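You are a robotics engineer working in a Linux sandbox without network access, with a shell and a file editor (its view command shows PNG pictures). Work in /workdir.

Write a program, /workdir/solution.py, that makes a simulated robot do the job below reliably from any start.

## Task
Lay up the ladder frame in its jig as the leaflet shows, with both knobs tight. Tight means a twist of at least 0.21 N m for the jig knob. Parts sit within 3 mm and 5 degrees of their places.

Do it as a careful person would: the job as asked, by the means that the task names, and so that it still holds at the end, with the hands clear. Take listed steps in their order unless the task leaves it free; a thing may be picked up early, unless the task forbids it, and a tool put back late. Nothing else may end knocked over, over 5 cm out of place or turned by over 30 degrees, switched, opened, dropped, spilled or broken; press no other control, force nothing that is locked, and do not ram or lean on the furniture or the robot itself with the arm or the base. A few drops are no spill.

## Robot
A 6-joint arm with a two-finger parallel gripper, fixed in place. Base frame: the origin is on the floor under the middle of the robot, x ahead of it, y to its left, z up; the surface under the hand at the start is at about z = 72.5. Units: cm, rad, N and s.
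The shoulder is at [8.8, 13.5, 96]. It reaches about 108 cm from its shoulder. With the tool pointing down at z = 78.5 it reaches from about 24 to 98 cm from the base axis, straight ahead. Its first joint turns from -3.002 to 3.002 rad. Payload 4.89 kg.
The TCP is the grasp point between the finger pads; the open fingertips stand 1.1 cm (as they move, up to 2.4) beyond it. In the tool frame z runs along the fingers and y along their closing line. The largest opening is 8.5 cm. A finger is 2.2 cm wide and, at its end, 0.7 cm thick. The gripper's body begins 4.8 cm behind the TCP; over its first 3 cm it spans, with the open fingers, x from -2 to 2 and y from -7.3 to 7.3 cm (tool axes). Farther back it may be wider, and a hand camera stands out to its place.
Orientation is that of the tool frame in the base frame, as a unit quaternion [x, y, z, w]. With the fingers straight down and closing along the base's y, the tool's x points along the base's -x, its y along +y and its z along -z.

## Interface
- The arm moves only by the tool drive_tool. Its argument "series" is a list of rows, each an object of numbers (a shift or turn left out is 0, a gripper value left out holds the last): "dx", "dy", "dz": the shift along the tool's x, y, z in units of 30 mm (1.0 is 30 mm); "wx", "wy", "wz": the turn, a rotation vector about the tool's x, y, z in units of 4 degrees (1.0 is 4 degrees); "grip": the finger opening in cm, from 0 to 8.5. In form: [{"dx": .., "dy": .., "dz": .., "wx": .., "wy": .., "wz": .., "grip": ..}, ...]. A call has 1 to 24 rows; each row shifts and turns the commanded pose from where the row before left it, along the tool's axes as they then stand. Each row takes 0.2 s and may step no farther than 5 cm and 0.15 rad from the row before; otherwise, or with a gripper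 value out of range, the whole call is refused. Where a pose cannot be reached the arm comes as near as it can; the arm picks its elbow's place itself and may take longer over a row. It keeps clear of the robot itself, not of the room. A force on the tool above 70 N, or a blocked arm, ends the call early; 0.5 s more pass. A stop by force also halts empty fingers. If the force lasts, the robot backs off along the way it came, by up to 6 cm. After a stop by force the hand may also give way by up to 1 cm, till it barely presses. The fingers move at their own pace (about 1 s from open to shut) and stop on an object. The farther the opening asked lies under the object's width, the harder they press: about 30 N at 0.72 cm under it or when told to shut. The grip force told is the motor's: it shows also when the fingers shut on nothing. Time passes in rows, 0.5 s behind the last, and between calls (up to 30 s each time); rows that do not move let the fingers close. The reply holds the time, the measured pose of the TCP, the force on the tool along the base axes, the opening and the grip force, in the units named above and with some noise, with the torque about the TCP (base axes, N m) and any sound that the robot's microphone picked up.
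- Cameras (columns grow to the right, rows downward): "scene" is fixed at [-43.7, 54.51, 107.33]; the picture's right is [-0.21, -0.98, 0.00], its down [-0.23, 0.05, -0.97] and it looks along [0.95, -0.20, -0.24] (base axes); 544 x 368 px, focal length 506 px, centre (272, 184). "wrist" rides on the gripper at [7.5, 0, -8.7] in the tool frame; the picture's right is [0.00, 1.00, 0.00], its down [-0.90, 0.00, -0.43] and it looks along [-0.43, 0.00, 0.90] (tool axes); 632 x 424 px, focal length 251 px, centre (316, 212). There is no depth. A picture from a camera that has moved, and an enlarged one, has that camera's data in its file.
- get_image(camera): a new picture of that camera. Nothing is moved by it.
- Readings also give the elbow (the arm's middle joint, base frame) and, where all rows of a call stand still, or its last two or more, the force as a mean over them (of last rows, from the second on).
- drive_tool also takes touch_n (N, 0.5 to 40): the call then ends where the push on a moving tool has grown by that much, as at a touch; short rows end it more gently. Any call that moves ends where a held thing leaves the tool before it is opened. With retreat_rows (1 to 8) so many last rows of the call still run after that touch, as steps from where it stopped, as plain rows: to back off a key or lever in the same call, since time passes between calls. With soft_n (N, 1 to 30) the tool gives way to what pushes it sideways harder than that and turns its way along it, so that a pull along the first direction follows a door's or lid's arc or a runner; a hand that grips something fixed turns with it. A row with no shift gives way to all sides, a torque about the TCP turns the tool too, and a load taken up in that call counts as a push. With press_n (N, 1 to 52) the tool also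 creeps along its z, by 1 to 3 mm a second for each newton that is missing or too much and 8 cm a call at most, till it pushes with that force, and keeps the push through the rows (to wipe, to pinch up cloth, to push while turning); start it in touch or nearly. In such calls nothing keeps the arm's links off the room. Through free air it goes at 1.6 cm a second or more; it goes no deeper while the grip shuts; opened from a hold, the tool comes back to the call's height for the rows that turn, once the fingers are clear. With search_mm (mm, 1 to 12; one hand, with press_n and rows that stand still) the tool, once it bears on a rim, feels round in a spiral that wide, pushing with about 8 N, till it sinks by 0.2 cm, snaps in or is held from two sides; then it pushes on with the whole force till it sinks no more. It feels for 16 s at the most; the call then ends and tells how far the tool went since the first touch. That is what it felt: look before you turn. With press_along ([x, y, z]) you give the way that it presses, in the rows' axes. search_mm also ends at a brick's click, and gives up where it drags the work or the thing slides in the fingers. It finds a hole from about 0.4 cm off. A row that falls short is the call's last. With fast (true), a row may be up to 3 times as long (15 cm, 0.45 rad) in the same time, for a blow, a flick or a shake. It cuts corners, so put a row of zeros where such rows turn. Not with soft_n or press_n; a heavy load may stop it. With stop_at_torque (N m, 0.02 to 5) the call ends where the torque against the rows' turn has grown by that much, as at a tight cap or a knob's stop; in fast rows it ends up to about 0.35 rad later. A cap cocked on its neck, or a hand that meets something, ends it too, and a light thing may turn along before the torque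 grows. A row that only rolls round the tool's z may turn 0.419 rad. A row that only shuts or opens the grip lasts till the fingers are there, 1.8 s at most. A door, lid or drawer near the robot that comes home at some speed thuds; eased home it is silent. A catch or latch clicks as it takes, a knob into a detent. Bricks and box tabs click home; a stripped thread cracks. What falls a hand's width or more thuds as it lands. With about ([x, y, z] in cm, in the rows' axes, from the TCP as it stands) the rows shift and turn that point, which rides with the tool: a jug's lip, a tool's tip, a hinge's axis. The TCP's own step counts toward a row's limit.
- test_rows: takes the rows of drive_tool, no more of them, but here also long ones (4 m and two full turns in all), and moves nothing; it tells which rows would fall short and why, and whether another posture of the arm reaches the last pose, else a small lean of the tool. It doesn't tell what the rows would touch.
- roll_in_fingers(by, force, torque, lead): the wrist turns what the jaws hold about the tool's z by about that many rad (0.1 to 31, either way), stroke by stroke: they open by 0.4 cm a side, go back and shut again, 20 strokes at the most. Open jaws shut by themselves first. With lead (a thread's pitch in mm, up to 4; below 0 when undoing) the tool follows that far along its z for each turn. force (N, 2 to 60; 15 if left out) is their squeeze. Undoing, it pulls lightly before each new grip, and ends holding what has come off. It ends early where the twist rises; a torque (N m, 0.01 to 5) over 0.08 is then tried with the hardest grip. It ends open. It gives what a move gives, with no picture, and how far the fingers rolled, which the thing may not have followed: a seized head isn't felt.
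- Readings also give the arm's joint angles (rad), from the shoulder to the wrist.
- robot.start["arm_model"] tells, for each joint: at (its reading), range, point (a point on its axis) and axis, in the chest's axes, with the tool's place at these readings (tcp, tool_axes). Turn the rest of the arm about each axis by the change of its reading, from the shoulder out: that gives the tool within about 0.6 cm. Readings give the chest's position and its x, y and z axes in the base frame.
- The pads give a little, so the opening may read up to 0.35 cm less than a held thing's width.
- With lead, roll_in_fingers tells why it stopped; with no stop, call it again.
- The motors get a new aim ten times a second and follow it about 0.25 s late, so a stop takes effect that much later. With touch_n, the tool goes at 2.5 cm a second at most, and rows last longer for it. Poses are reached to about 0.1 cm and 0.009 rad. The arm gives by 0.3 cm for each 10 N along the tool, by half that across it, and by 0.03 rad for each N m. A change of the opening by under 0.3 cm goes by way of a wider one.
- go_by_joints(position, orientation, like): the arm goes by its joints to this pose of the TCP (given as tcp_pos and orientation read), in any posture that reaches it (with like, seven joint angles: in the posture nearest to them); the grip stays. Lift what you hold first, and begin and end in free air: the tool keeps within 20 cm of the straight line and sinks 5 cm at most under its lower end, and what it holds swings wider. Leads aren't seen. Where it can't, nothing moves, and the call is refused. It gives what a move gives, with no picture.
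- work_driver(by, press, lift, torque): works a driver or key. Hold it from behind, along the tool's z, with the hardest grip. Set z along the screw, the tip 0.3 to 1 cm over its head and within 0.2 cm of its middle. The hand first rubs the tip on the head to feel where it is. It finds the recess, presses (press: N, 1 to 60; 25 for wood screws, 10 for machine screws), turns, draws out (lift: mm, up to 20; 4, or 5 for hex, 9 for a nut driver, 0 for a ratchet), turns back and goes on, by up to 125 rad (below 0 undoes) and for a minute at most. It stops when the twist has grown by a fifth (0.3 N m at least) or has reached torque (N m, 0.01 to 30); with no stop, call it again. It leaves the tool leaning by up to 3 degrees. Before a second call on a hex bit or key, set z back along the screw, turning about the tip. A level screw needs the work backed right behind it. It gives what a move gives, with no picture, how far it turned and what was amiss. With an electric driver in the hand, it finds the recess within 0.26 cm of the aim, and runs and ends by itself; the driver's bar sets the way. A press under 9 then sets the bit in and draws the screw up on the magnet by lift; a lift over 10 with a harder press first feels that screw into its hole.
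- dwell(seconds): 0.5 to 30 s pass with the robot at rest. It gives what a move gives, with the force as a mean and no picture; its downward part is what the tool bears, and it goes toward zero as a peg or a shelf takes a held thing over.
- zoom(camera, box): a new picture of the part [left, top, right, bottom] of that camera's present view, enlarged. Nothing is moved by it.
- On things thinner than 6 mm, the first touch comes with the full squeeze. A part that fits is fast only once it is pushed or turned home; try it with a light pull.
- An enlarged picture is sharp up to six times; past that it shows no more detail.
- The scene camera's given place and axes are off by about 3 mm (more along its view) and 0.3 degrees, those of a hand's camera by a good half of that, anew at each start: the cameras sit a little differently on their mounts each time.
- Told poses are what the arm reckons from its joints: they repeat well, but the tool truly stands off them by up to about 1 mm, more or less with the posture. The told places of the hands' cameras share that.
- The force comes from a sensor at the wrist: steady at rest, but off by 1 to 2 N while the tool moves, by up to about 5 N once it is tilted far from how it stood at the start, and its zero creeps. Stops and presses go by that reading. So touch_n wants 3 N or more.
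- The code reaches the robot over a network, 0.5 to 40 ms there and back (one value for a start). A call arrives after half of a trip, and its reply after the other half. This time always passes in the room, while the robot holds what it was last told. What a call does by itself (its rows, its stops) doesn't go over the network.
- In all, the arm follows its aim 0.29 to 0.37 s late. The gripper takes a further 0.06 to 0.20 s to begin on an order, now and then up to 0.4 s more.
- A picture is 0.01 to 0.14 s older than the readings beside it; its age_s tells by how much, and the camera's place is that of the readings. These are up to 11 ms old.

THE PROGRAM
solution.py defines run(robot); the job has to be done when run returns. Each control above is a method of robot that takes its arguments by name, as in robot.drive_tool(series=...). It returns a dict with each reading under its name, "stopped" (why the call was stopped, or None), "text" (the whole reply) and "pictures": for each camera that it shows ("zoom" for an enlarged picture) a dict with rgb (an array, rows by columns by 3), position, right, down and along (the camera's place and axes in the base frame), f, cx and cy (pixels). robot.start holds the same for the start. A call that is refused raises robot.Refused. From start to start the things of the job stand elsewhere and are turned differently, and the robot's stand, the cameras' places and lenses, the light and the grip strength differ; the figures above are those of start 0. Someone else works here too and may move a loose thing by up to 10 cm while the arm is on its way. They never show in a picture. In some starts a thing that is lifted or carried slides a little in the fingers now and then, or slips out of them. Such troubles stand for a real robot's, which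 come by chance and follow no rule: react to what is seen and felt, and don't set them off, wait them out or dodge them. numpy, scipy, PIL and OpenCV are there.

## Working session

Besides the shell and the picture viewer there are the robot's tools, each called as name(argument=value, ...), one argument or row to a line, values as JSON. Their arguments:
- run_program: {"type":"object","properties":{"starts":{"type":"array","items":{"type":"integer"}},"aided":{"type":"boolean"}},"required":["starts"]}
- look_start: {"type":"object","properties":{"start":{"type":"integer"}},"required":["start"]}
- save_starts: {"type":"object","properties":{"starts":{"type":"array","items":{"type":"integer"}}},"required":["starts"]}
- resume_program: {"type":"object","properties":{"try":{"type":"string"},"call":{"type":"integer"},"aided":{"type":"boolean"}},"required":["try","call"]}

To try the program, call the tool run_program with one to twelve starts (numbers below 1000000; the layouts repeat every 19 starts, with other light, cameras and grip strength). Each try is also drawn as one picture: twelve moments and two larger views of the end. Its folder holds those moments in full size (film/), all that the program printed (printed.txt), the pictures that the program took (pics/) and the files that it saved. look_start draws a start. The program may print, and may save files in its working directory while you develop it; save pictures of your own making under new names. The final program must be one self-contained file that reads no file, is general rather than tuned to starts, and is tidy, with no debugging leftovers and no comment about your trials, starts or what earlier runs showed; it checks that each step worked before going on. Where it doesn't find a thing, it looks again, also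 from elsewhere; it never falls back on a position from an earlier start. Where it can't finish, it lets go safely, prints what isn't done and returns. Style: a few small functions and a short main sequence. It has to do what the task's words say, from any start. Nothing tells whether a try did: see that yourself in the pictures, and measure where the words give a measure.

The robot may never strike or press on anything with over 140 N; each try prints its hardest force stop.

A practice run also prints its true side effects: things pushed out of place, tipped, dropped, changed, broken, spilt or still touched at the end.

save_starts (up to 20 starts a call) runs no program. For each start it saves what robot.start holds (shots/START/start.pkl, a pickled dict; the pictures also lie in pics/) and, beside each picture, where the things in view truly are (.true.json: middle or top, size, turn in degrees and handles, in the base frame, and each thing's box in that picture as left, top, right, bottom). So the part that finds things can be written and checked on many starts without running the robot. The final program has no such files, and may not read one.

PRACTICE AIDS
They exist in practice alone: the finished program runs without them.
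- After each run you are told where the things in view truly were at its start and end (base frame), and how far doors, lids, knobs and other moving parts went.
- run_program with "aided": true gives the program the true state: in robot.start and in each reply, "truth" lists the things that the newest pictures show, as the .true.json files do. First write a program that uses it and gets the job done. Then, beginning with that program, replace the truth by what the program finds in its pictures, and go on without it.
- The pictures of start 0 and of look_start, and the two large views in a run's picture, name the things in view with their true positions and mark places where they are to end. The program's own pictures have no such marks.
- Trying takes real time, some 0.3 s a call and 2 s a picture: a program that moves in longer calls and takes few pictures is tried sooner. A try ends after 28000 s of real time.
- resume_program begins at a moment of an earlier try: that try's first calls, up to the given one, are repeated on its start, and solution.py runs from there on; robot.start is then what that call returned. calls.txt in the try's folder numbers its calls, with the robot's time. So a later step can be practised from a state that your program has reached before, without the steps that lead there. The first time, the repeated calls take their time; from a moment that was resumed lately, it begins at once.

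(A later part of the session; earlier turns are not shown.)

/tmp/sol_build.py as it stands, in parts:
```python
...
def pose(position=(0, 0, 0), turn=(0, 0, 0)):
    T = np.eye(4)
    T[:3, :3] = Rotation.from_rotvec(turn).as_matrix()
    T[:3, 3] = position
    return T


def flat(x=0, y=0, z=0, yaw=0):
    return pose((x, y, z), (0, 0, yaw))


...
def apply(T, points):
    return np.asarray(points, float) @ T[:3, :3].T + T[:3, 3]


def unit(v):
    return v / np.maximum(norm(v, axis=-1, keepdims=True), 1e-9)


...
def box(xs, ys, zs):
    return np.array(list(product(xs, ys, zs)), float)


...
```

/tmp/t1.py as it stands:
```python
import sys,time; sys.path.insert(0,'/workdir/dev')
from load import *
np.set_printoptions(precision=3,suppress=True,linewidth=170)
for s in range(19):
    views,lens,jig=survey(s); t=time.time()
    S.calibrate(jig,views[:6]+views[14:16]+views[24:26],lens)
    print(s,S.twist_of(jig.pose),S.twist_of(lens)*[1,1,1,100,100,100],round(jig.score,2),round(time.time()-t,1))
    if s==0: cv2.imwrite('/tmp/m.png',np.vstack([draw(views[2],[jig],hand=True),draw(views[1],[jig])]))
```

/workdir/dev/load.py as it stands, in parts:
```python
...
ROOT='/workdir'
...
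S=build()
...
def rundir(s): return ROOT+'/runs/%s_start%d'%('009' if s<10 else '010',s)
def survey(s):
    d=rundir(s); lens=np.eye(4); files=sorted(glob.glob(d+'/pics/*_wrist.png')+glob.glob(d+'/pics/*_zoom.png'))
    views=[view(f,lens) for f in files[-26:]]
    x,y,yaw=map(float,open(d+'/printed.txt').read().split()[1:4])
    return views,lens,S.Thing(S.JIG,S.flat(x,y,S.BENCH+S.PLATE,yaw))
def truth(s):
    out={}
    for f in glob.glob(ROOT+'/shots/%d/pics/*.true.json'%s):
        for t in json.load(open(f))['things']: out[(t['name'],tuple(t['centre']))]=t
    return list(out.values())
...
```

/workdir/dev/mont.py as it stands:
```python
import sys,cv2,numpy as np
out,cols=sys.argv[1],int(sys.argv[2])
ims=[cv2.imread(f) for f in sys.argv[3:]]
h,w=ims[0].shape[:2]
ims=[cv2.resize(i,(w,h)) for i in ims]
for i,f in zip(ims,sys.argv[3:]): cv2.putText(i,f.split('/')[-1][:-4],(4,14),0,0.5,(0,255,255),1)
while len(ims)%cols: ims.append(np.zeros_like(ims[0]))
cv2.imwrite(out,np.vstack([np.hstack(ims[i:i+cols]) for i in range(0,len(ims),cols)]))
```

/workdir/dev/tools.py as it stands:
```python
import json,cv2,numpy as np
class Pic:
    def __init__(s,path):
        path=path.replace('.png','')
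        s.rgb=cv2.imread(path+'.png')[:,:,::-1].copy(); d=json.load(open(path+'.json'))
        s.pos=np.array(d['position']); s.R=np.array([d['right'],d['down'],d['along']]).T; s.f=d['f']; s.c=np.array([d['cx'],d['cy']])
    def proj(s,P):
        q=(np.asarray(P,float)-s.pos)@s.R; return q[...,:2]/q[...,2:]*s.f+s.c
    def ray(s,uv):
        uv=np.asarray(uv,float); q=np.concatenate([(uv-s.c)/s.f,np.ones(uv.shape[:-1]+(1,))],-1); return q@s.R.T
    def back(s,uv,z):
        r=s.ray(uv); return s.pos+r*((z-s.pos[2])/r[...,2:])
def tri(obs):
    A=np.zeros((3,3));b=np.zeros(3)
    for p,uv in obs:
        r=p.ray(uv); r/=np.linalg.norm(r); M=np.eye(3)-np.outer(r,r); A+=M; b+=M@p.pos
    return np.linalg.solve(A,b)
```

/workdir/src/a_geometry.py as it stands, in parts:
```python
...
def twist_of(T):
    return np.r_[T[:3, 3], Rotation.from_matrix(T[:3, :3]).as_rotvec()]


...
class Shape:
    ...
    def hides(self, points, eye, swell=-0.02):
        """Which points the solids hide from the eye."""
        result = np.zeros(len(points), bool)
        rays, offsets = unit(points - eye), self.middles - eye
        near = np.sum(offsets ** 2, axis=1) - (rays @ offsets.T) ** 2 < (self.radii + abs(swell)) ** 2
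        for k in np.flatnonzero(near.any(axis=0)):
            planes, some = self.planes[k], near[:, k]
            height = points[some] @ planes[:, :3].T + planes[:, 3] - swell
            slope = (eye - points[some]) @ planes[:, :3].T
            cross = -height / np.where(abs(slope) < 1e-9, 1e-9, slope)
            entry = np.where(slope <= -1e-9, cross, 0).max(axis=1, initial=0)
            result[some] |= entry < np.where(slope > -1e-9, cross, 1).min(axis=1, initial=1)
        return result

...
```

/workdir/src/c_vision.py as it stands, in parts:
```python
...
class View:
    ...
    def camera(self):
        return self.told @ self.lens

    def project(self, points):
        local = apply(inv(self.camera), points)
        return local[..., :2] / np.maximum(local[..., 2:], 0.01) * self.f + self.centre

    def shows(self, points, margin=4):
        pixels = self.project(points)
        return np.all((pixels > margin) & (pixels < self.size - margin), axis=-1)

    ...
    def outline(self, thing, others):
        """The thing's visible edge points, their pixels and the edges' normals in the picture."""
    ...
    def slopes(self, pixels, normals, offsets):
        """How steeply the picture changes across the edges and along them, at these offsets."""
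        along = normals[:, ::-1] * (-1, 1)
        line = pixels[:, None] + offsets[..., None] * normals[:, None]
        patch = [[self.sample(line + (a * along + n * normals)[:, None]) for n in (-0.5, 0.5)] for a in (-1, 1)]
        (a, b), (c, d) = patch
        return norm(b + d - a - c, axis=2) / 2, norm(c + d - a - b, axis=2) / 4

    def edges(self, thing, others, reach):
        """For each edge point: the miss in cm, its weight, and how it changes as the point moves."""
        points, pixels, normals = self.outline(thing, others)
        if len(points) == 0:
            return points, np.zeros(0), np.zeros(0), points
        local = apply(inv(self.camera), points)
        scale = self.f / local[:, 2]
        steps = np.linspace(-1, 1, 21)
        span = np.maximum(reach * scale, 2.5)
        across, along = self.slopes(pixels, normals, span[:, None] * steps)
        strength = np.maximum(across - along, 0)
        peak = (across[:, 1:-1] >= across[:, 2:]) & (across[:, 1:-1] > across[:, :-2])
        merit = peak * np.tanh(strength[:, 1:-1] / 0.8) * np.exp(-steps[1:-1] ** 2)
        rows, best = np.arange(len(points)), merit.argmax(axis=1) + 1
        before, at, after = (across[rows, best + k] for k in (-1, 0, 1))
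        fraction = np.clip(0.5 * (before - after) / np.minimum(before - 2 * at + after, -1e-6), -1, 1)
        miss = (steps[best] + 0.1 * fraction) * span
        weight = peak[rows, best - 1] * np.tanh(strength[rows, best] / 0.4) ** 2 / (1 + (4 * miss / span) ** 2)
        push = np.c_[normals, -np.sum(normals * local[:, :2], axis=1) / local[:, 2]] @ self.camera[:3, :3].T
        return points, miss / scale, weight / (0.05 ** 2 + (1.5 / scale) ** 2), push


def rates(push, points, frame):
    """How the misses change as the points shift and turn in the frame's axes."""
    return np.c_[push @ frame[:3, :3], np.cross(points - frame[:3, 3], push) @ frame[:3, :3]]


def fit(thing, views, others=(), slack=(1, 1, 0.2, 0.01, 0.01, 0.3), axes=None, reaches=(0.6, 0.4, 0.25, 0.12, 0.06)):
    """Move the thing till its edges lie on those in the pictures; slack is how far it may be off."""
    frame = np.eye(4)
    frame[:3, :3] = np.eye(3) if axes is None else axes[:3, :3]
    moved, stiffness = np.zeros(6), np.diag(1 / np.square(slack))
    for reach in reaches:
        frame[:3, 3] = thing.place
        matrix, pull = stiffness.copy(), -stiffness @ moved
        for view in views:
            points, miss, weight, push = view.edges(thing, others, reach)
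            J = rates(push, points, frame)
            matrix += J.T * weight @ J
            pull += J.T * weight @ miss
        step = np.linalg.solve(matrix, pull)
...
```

View /tmp/m.png

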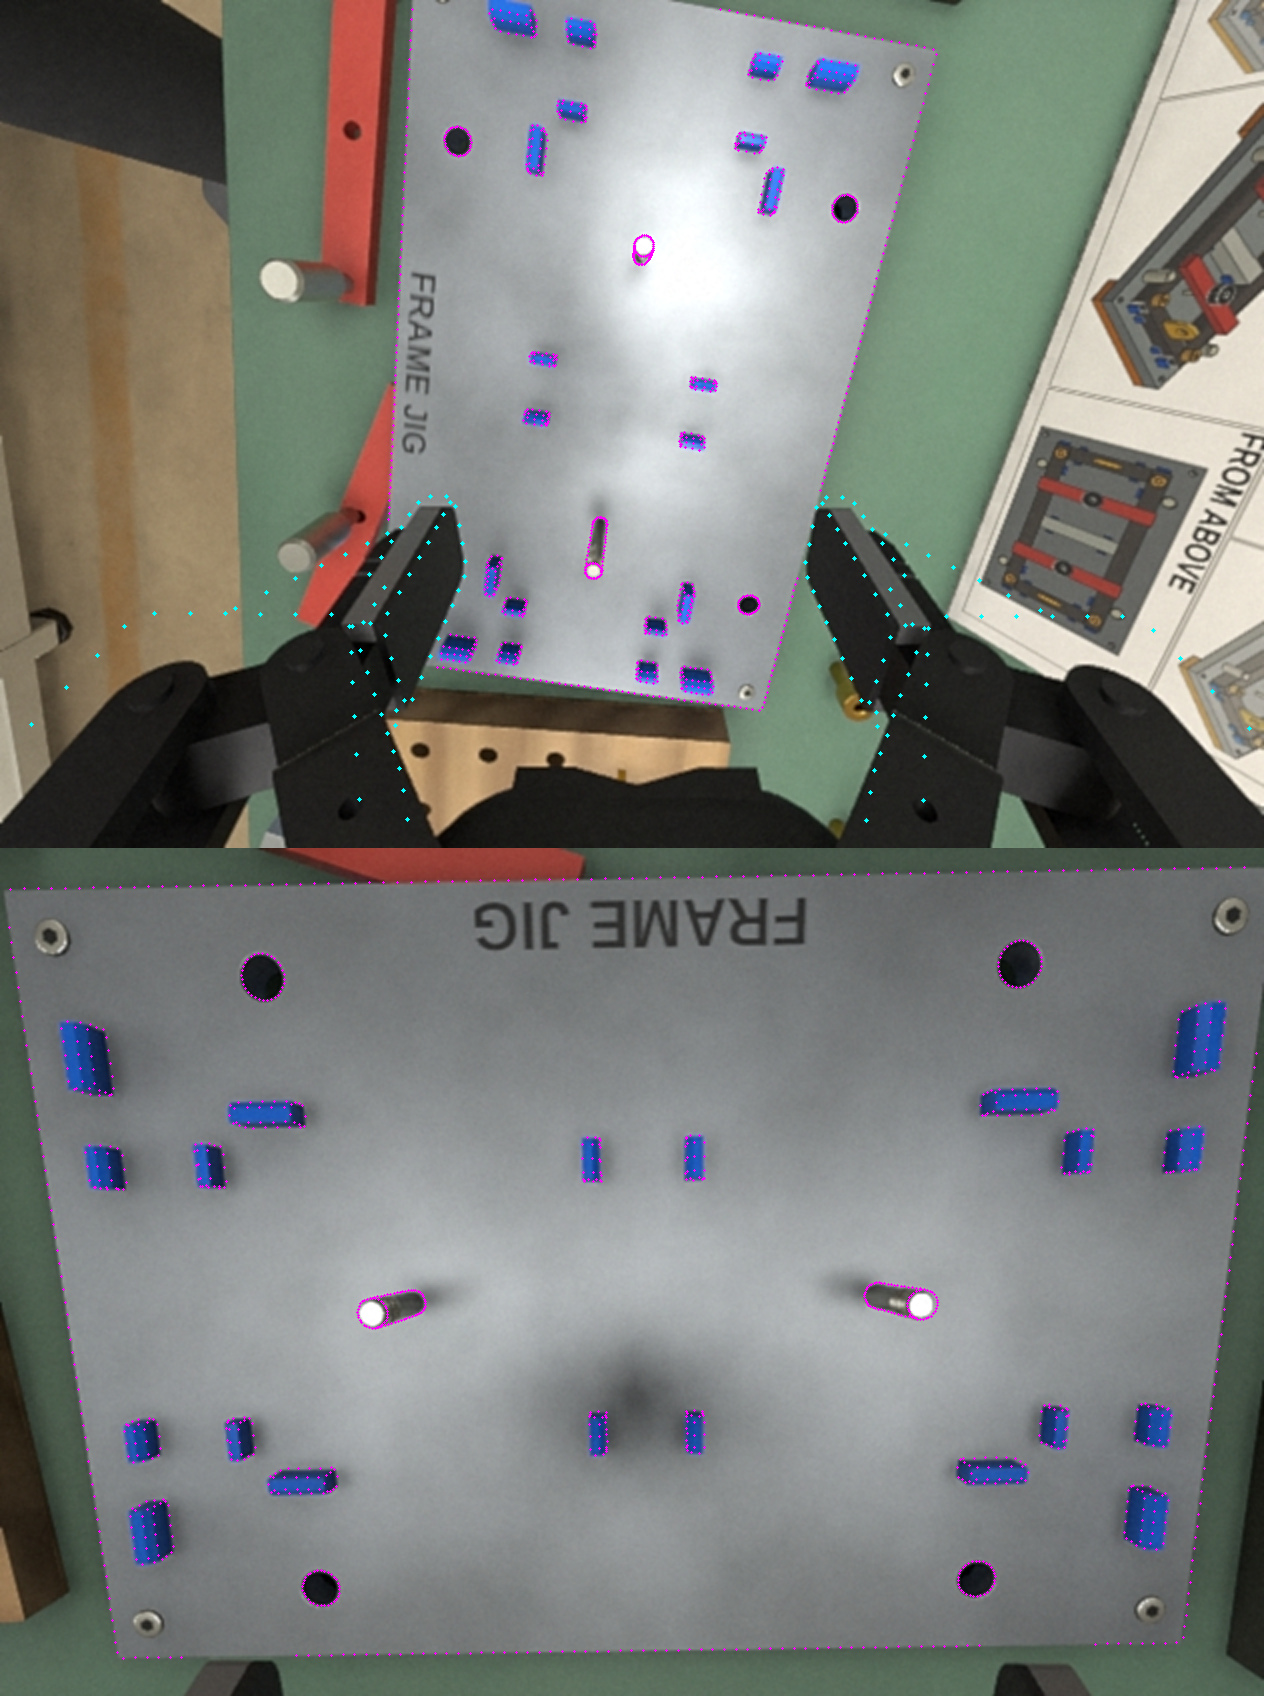

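```bash
cd /workdir && python - <<'EOF'
import re
s=open('src/c_vision.py').read()
a=s.index("    def edges(self"); 
s=s[:a]+'''    def edges(self, thing, others, reach):
        """A row for each edge point: the point, the way that moves it across its edge, the miss,
        the width of the search and the weight."""
        points, pixels, normals = self.outline(thing, others)
        if len(points) == 0:
            return np.zeros((0, 9))
        local = apply(inv(self.camera), points)
        scale = self.f / local[:, 2]
        steps = np.linspace(-1, 1, 21)
        span = np.maximum(reach * scale, 2.5)
        across, along = self.slopes(pixels, normals, span[:, None] * steps)
        strength = np.maximum(across - along, 0)
        peak = (across[:, 1:-1] >= across[:, 2:]) & (across[:, 1:-1] > across[:, :-2])
        merit = peak * strength[:, 1:-1] / (strength[:, 1:-1] + 1.5) * np.exp(-steps[1:-1] ** 2)
        rows, best = np.arange(len(points)), merit.argmax(axis=1) + 1
        before, at, after = (across[rows, best + k] for k in (-1, 0, 1))
        fraction = np.clip(0.5 * (before - after) / np.minimum(before - 2 * at + after, -1e-6), -1, 1)
        miss = (steps[best] + 0.1 * fraction) * span / scale
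        weight = peak[rows, best - 1] * np.tanh(strength[rows, best] / 0.4) ** 2 / (0.05 ** 2 + (1.5 / scale) ** 2)
        push = np.c_[normals, -np.sum(normals * local[:, :2], axis=1) / local[:, 2]] @ self.camera[:3, :3].T
        return np.c_[points, push, miss, span / scale, weight]


def rates(edges, frame):
    """How the misses change as the edge points shift and turn in the frame's axes."""
    points, push = edges[:, :3], edges[:, 3:6]
    return np.c_[push @ frame[:3, :3], np.cross(points - frame[:3, 3], push) @ frame[:3, :3]]


def best_step(J, edges, slack, offset):
    """Robust least squares: the step that removes the misses without straying far beyond the slack."""
    miss, span, weight = edges[:, 6:].T
    stiffness, step = np.diag(1 / np.square(slack)), np.zeros(len(slack))
    for width in (0.6, 0.4, 0.25, 0.2, 0.2):
        weighted = J.T * weight / (1 + ((miss - J @ step) / (width * span)) ** 2)
        step = np.linalg.solve(weighted @ J + stiffness, weighted @ miss - stiffness @ offset)
    return step


def fit(thing, views, others=(), slack=(1, 1, 0.2, 0.01, 0.01, 0.3), axes=None, reaches=(0.6, 0.35, 0.2, 0.1, 0.06)):
    """Move the thing till its edges lie on those in the pictures; slack is how far it may be off."""
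    frame, moved = np.eye(4) if axes is None else axes.copy(), np.zeros(6)
    for reach in reaches:
        frame[:3, 3] = thing.place
        edges = np.vstack([view.edges(thing, others, reach) for view in views])
        step = best_step(rates(edges, frame), edges, slack, moved)
        thing.pose = frame @ pose(step[:3], step[3:]) @ inv(frame) @ thing.pose
        moved += step
    thing.score = agreement(thing, views, others)
    return thing


def agreement(thing, views, others=()):
    """The share of the thing's visible edges that the pictures bear out."""
    marks = [np.zeros(8)]
    for view in views:
        points, pixels, normals = view.outline(thing, others)
        if len(points):
            leeway = np.maximum(0.05 * view.f / norm(points - view.camera[:3, 3], axis=1), 0.7)
            across, along = view.slopes(pixels, normals, leeway[:, None] * np.linspace(-1, 1, 5))
            marks.append((across ** 2 / (across ** 2 + 6 * along ** 2 + 0.2 ** 2)).max(axis=1))
    return float(np.concatenate(marks).mean())


def calibrate(jig, views, lens):
    """Fit the jig's pose and the camera's error on its mount together."""
    slack, moved = [5, 5, 0.03, 0.002, 0.002, 0.3] + [0.2] * 3 + [0.004] * 3, np.zeros(12)
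    for reach in (1.2, 0.9, 0.6, 0.4, 0.3, 0.2, 0.12, 0.08, 0.06):
        frame = pose(jig.place)
        edges = [view.edges(jig, (), reach) for view in views]
        J = np.vstack([np.c_[rates(rows, frame), -rates(rows, view.camera)] for rows, view in zip(edges, views)])
        step = best_step(J, np.vstack(edges), slack, moved)
        jig.pose = frame @ pose(step[:3], step[3:6]) @ inv(frame) @ jig.pose
        lens[:] = lens @ pose(step[6:9], step[9:])
        moved += step
    jig.score = agreement(jig, views)


def heading(T):
    return np.arctan2(T[1, 0], T[0, 0])
'''
open('src/c_vision.py','w').write(s)
EOF
python /tmp/t1.py; python - <<'EOF'
import sys; sys.path.insert(0,'/workdir/dev')
from load import *
print([min(t['foot_top_z'][0] for t in truth(s)) for s in range(19)],[len(truth(s)) for s in range(19)])
EOF
```

```text
0 [54.783 26.477 76.046 -0.001  0.001 -0.785] [-0.11  -0.168 -0.202 -0.068  0.021 -0.334] 0.86 0.6
1 [47.666 40.606 76.044 -0.001 -0.    -0.788] [-0.15   0.026 -0.325  0.01  -0.114 -0.078] 0.87 0.6
2 [54.757 40.687 76.049  0.001 -0.    -0.793] [-0.004 -0.115 -0.091  0.072 -0.233  0.902] 0.89 0.6
3 [58.088 37.404 76.037  0.003  0.    -0.785] [ 0.194  0.11  -0.312  0.325 -0.154  0.152] 0.57 0.5
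4 [54.868 40.647 76.051 -0.    -0.001 -0.787] [ 0.158  0.029  0.065 -0.033 -0.451  0.126] 0.87 0.6
5 [58.34  37.063 76.056 -0.001 -0.    -0.788] [0.054 0.086 0.214 0.129 0.194 0.017] 0.87 0.6
6 [48.    40.5   76.05   0.     0.    -0.768] [-0.002 -0.003 -0.001  0.    -0.001  0.   ] 0.43 0.5
7 [58.318 37.109 76.056 -0.     0.    -0.787] [-0.048 -0.052  0.082  0.041 -0.36  -0.133] 0.85 0.6
8 [58.375 44.192 76.049 -0.001  0.    -0.788] [ 0.048 -0.102 -0.287  0.265 -0.171  0.434] 0.87 0.6
9 [54.819 40.656 76.047 -0.     0.    -0.786] [-0.107  0.156 -0.059  0.023 -0.301  0.069] 0.87 0.6
10 [54.69  40.778 76.05  -0.     0.001 -0.784] [-0.031  0.016 -0.055  0.185 -0.242 -0.088] 0.87 0.6
11 [54.796 40.681 76.051 -0.002 -0.    -0.791] [-0.1    0.002  0.179  0.032 -0.037  0.385] 0.88 0.6
12 [58.426 44.26  76.018  0.    -0.002 -0.786] [-0.065  0.099 -0.111  0.267  0.241 -0.164] 0.89 0.6
13 [61.849 40.702 76.049  0.001 -0.001 -0.786] [ 0.056  0.003  0.219  0.005  0.075 -0.008] 0.88 0.6
14 [51.255 30.02  76.054 -0.001 -0.001 -0.786] [0.078 0.013 0.223 0.133 0.029 0.043] 0.86 0.6
15 [47.705 33.647 76.047 -0.     0.002 -0.787] [ 0.178 -0.001 -0.138 -0.038 -0.032  0.374] 0.87 0.6
16 [58.355 37.026 76.042 -0.001  0.001 -0.788] [-0.078 -0.008 -0.353 -0.032 -0.196  0.815] 0.86 0.6
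17 [58.277 37.138 76.05   0.002 -0.001 -0.794] [-0.103 -0.005  0.219 -0.07  -0.112  1.226] 0.85 0.6
18 [61.891 33.629 76.049 -0.    -0.    -0.786] [-0.011  0.002  0.141  0.032  0.095 -0.208] 0.89 0.6
[71.8, 72.5, 72.5, 72.5, 72.3, 72.5, 72.5, 72.5, 72.1, 71.8, 72.5, 72.5, 72.5, 72.5, 72.5, 71.8, 72.5, 72.5, 72.5] [16, 16, 16, 16, 16, 16, 16, 16, 16, 16, 16, 16, 16, 16, 16, 16, 16, 16, 16]
```

```bash
cd /workdir && python - <<'EOF'
s=open('src/a_geometry.py').read()
s=s.replace('''            result[some] |= entry < np.where(slope > -1e-9, cross, 1).min(axis=1, initial=1)
''','''            leave = np.where(slope > -1e-9, cross, 1).min(axis=1, initial=1)
            result[some] |= (entry < leave) & (leave < 1)
''')
open('src/a_geometry.py','w').write(s)
EOF
cat > /tmp/t1.py <<'EOF'
import sys,time,pickle; sys.path.insert(0,'/workdir/dev')
from load import *
np.set_printoptions(precision=3,suppress=True,linewidth=170)
out={}
for s in range(19):
    views,lens,jig=survey(s); t=time.time()
    S.calibrate(jig,views[:6],lens); a=S.twist_of(lens)*[1,1,1,100,100,100]
    S.calibrate(jig,views,lens)
    print(s,S.twist_of(jig.pose),a,S.twist_of(lens)*[1,1,1,100,100,100],round(jig.score,2),round(time.time()-t,1))
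    out[s]=(jig.pose,lens)
pickle.dump(out,open('/workdir/dev/calib.pkl','wb'))
EOF
python /tmp/t1.py
```

```text
0 [54.781 26.476 76.035 -0.001  0.    -0.786] [-0.057 -0.146 -0.193  0.023 -0.198  0.338] [-0.034 -0.169 -0.186 -0.073 -0.221 -0.339] 0.87 1.5
1 [47.67  40.602 76.037 -0.001  0.    -0.786] [-0.171  0.026 -0.326  0.016 -0.023 -0.4  ] [-0.167  0.038 -0.3    0.061 -0.036 -0.253] 0.87 1.5
2 [54.77  40.673 76.054  0.    -0.001 -0.788] [-0.056 -0.045 -0.088  0.324 -0.008  0.305] [ 0.059 -0.111 -0.095  0.06  -0.407  0.306] 0.88 1.5
3 [58.363 37.174 76.06  -0.    -0.    -0.787] [ 0.151  0.179 -0.395  0.317  0.027  0.924] [ 0.238  0.168 -0.398  0.261 -0.237  0.387] 0.85 1.5
4 [54.867 40.644 76.053  0.    -0.001 -0.786] [ 0.102  0.037  0.066 -0.007 -0.234 -0.03 ] [ 0.185  0.04   0.072  0.002 -0.534  0.012] 0.87 1.5
5 [58.345 37.057 76.063 -0.     0.001 -0.786] [ 0.054  0.082  0.21   0.105  0.204 -0.116] [ 0.033  0.112  0.219  0.214  0.284 -0.149] 0.87 1.5
6 [47.827 40.75  76.018 -0.    -0.001 -0.786] [ 0.079  0.245 -0.467  0.535 -0.231 -0.778] [ 0.074  0.226 -0.438  0.453 -0.187 -0.76 ] 0.85 1.5
7 [58.326 37.104 76.064 -0.    -0.    -0.785] [-0.058 -0.075  0.077 -0.041 -0.307 -0.529] [-0.025 -0.029  0.09   0.126 -0.417 -0.35 ] 0.84 1.5
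8 [58.375 44.187 76.044 -0.     0.    -0.786] [-0.002 -0.112 -0.285  0.225  0.035 -0.118] [ 0.052 -0.092 -0.271  0.299 -0.165  0.235] 0.87 1.5
9 [54.816 40.659 76.031 -0.001 -0.001 -0.786] [-0.156  0.146 -0.054 -0.005 -0.091 -0.396] [-0.101  0.172 -0.039  0.086 -0.324 -0.004] 0.87 1.5
10 [54.689 40.774 76.002 -0.     0.    -0.784] [-0.019  0.015 -0.057  0.183 -0.287 -0.109] [ 0.021  0.039  0.003  0.289 -0.404 -0.177] 0.87 1.5
11 [54.806 40.671 76.05  -0.003 -0.001 -0.786] [-0.125  0.033  0.179  0.139  0.062  0.421] [-0.086  0.01   0.198  0.061 -0.044 -0.071] 0.87 1.5
12 [58.425 44.259 75.996  0.    -0.002 -0.786] [-0.048  0.091 -0.15   0.219  0.163  0.207] [-0.077  0.109 -0.089  0.308  0.283 -0.098] 0.89 1.5
13 [61.845 40.706 76.044 -0.    -0.003 -0.786] [ 0.039  0.014  0.213  0.035  0.143 -0.107] [ 0.118  0.002  0.228  0.007 -0.135 -0.063] 0.87 1.5
14 [51.258 30.017 76.053 -0.001 -0.001 -0.786] [ 0.066  0.026  0.223  0.178  0.083 -0.102] [ 0.121  0.032  0.236  0.191 -0.099 -0.029] 0.86 1.5
15 [47.707 33.644 76.046 -0.001  0.001 -0.784] [ 0.134  0.005 -0.137 -0.016  0.145  0.078] [ 0.195  0.002 -0.115 -0.02  -0.054  0.058] 0.86 1.6
16 [58.357 37.027 76.017 -0.002  0.001 -0.787] [-0.113  0.007 -0.354  0.012 -0.051  0.492] [-0.085  0.02  -0.303  0.095 -0.164  0.704] 0.86 1.5
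17 [58.274 37.139 76.071  0.002 -0.002 -0.785] [-0.191  0.004  0.224 -0.015  0.28  -0.187] [-0.072 -0.03   0.181 -0.194 -0.17   0.326] 0.84 1.5
18 [61.888 33.63  76.029 -0.001 -0.    -0.786] [ 0.015 -0.002  0.132  0.002 -0.02   0.055] [ 0.013  0.013  0.177  0.091  0.008 -0.199] 0.88 1.5
```

```bash
cd /workdir && cat >> dev/load.py <<'EOF'
import pickle
def calibrated(s):
    views,lens,jig=survey(s); jig.pose,lens[:]=pickle.load(open(ROOT+'/dev/calib.pkl','rb'))[s]; return views,lens,jig
np.set_printoptions(precision=3,suppress=True,linewidth=170)
EOF
cat > /tmp/t2.py <<'EOF'
import sys,time,pickle; sys.path.insert(0,'/workdir/dev')
from load import *
ims=[]
for s in range(19):
    views,lens,jig=calibrated(s)
    c=0.21; u,v=np.meshgrid(np.arange(-68,64,c),np.arange(44,-32,-c)); X=S.apply(jig.pose,np.dstack([u,v,u*0-1.8]))
    best=np.full(u.shape,-1.); out=np.zeros(u.shape+(3,),np.uint8)
    for w in views[::2]:
        px=w.project(X); r=S.unit(w.camera[:3,3]-X)[...,2]; x=abs(px[...,0]-316); y=px[...,1]
        ok=w.shows(X)&~((y>368)|((x>70)&(y>242)&(y>242+(x-125)*0.45)))
        im=cv2.remap(w.rgb,px.astype(np.float32),None,cv2.INTER_CUBIC); m=ok&(r>best); out[m]=im[m]; best[m]=r[m]
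    cv2.putText(out,str(s),(5,25),0,1,(255,255,0),2); ims.append(out[:,:,::-1])
ims+= [ims[0]*0]*2
cv2.imwrite('/tmp/m.png',np.vstack([np.hstack(ims[i:i+3]) for i in range(0,12,3)]))
cv2.imwrite('/tmp/m2.png',np.vstack([np.hstack(ims[i:i+3]) for i in range(12,21,3)]))
EOF
python /tmp/t2.py
```

```text
(no output)
```

View /tmp/m.png

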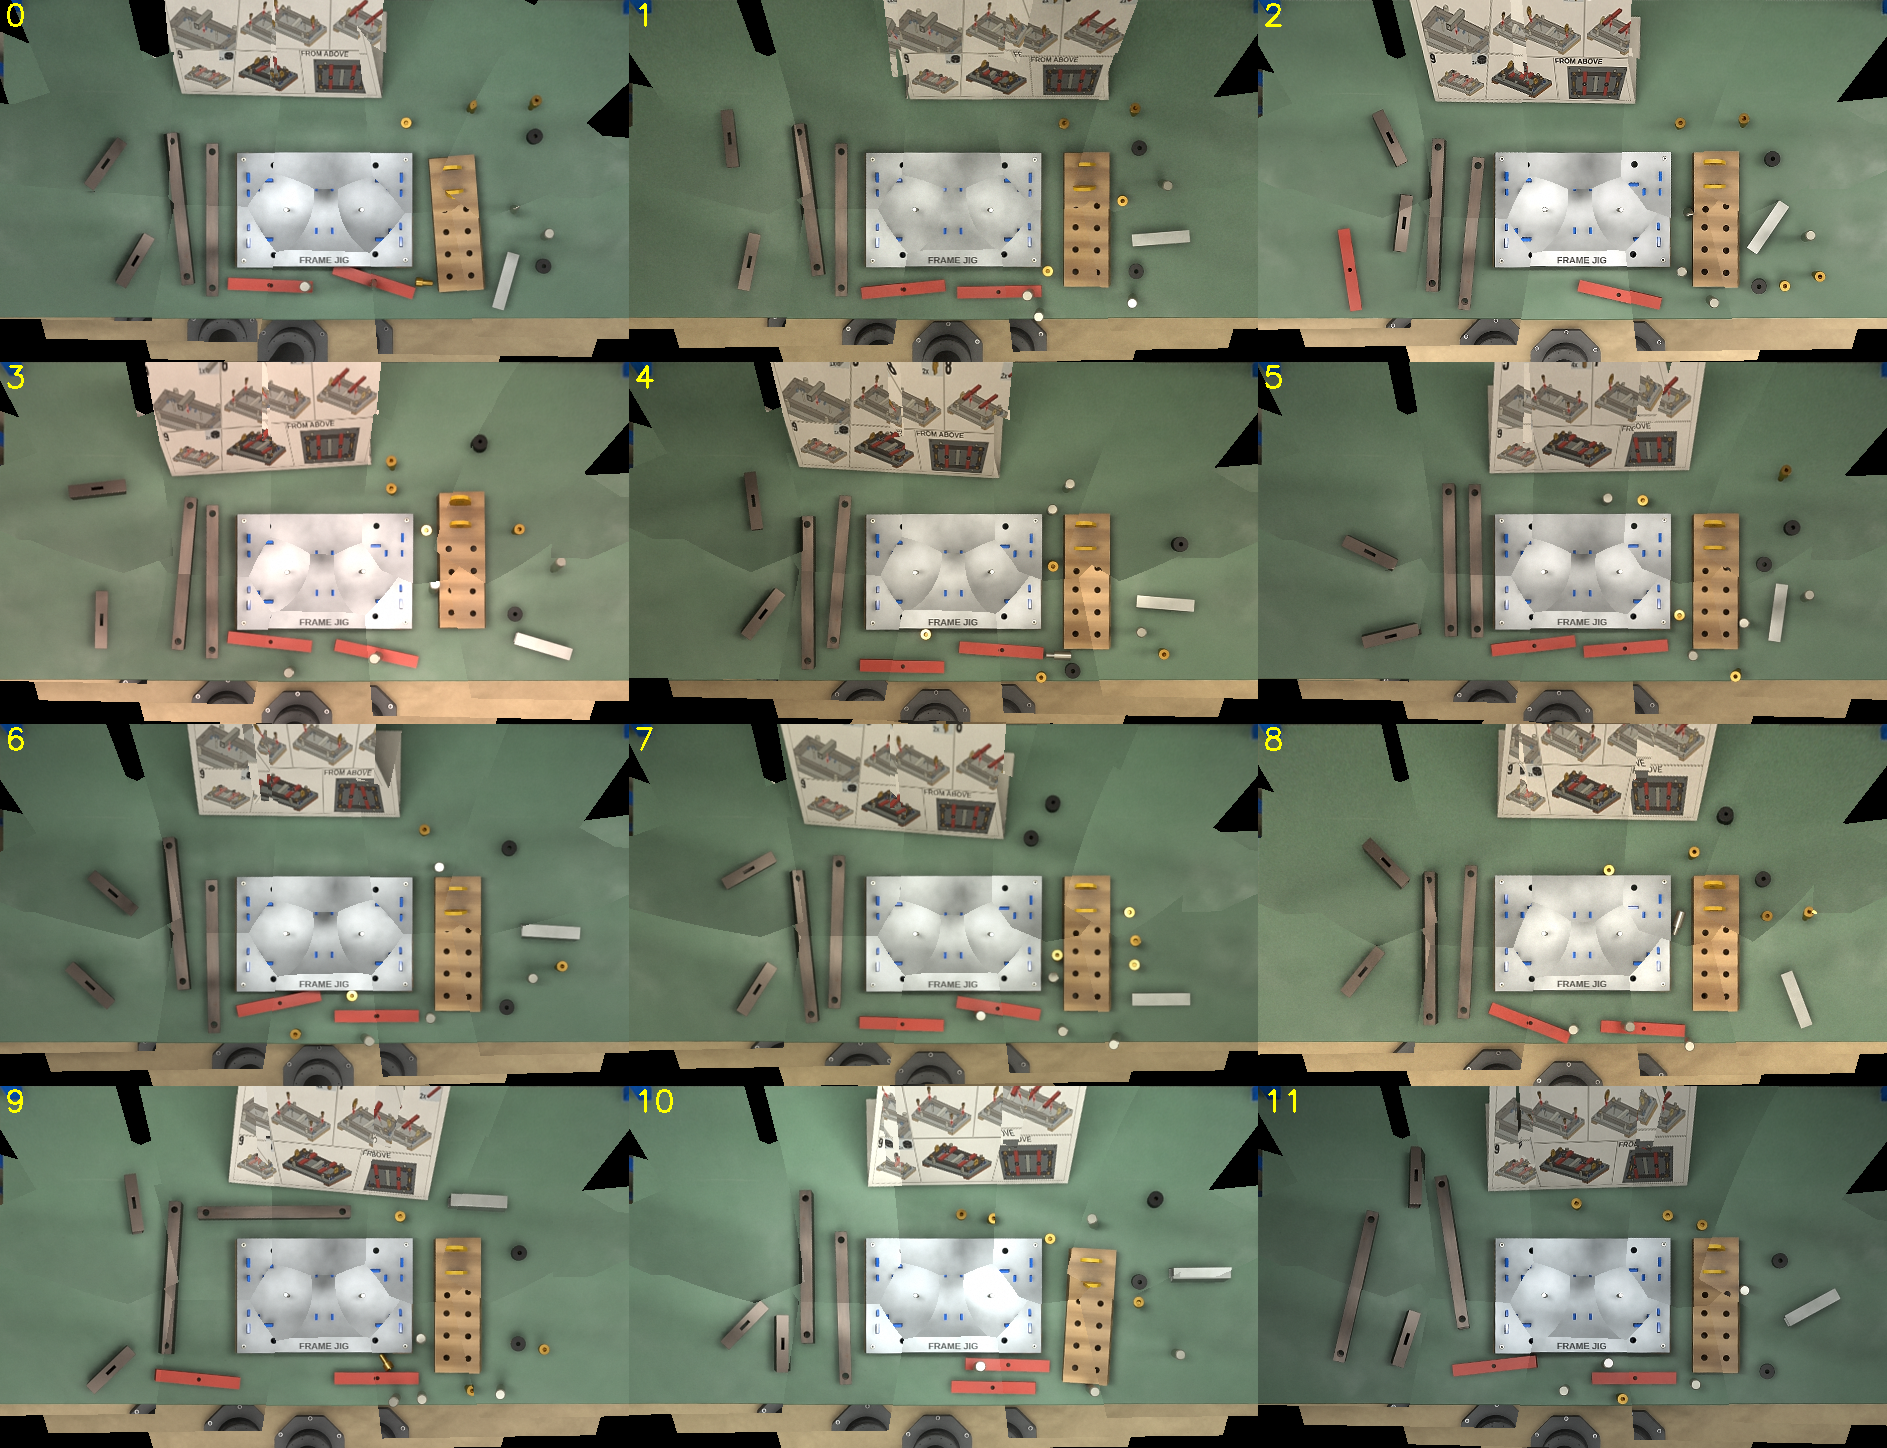

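View /tmp/m2.png

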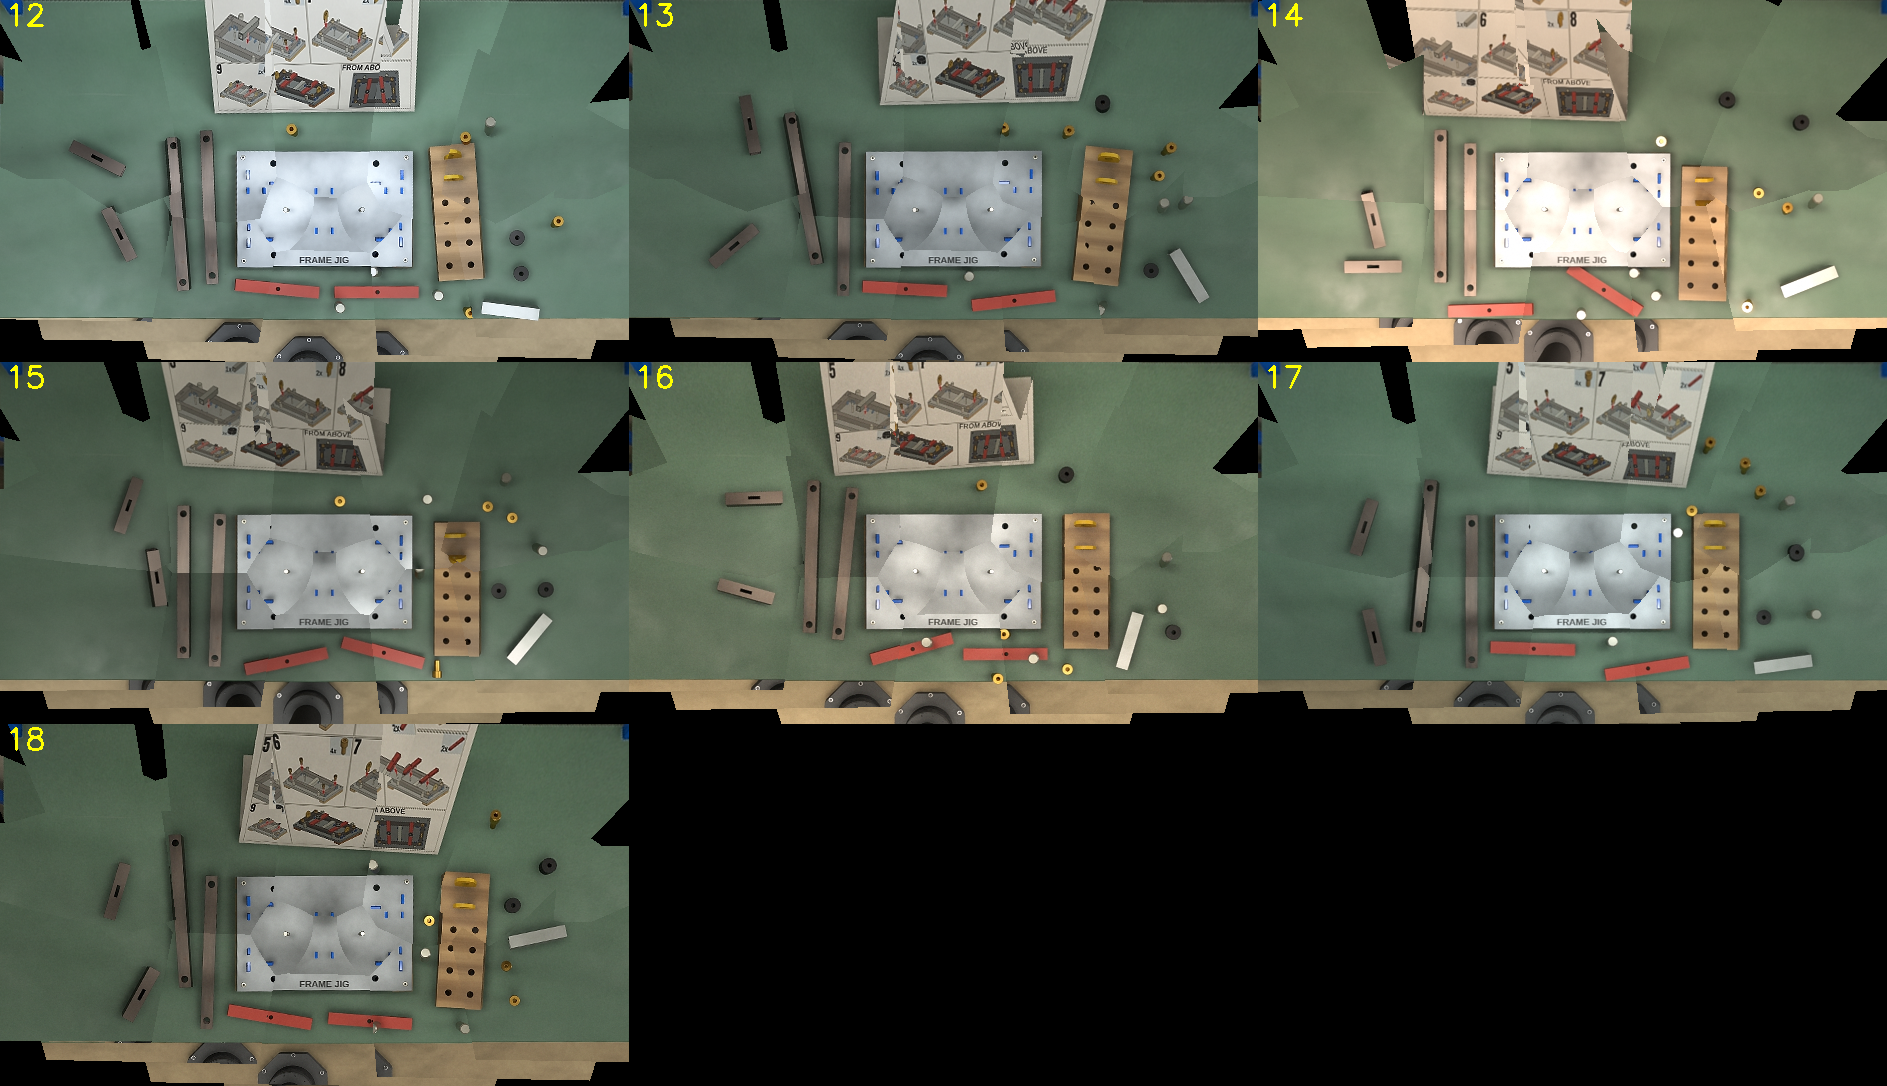

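```bash
cd /workdir && ls runs/004_start0/pics | tr '\n' ' ' && cat > /tmp/t3.py <<'EOF'
import sys,time,pickle; sys.path.insert(0,'/workdir/dev')
from load import *
from tools import Pic
import shapefit as F
views,lens,jig=calibrated(0)
fs=sorted(glob.glob('runs/004_start0/pics/*_wrist.png'))[1:]+[rundir(0)+'/pics/%s_wrist.png'%k for k in ('023','026','030','033','036')]+[rundir(0)+'/pics/000_scene.png']
pics=[Pic(f) for f in fs]; pics[-1].wrist=False
def build(x):
    T=jig.pose@S.flat(x['u'],x['v'],-3.6,x['yaw'])@S.pose((0,0,x['z']),(x['tilt'],0,0))
    return [S.apply(T,S.box((-x['W']/2,x['W']/2),(0,x['L']),(-0.3,0)))],[]
x=dict(u=-9.5,v=22.5,z=0.4,yaw=0,tilt=1.05,W=41,L=29)
x,h,_=F.fit(build,x,list(x),pics,hand=S.twist_of(lens),reach=(25,16,12,8,5,3),sp=0.5,draw='/tmp/lf')
print(x,len(pics))
EOF
python /tmp/t3.py; python dev/mont.py /tmp/m.png 2 /tmp/lf0.png /tmp/lf1.png /tmp/lf4.png  /tmp/lf5.png; python -c "
import cv2;i=cv2.imread('/tmp/m.png');cv2.imwrite('/tmp/m.png',cv2.resize(i,None,fx=.65,fy=.65,interpolation=cv2.INTER_AREA))"
```

```text
000_scene.json 000_scene.png 000_wrist.json 000_wrist.png 005_wrist.json 005_wrist.png 006_zoom.json 006_zoom.png 007_zoom.json 007_zoom.png 008_zoom.json 008_zoom.png 009_zoom.json 009_zoom.png 010_zoom.json 010_zoom.png 011_zoom.json 011_zoom.png 012_zoom.json 012_zoom.png 013_zoom.json 013_zoom.png 014_zoom.json 014_zoom.png median px 0.289 1130
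{'u': np.float64(-9.168364512756176), 'v': np.float64(24.402657896409853), 'z': np.float64(0.48908648167776647), 'yaw': np.float64(-0.020857858601380733), 'tilt': np.float64(1.0677801320792266), 'W': np.float64(41.98130162523177), 'L': np.float64(29.119095229376192)} 7
```

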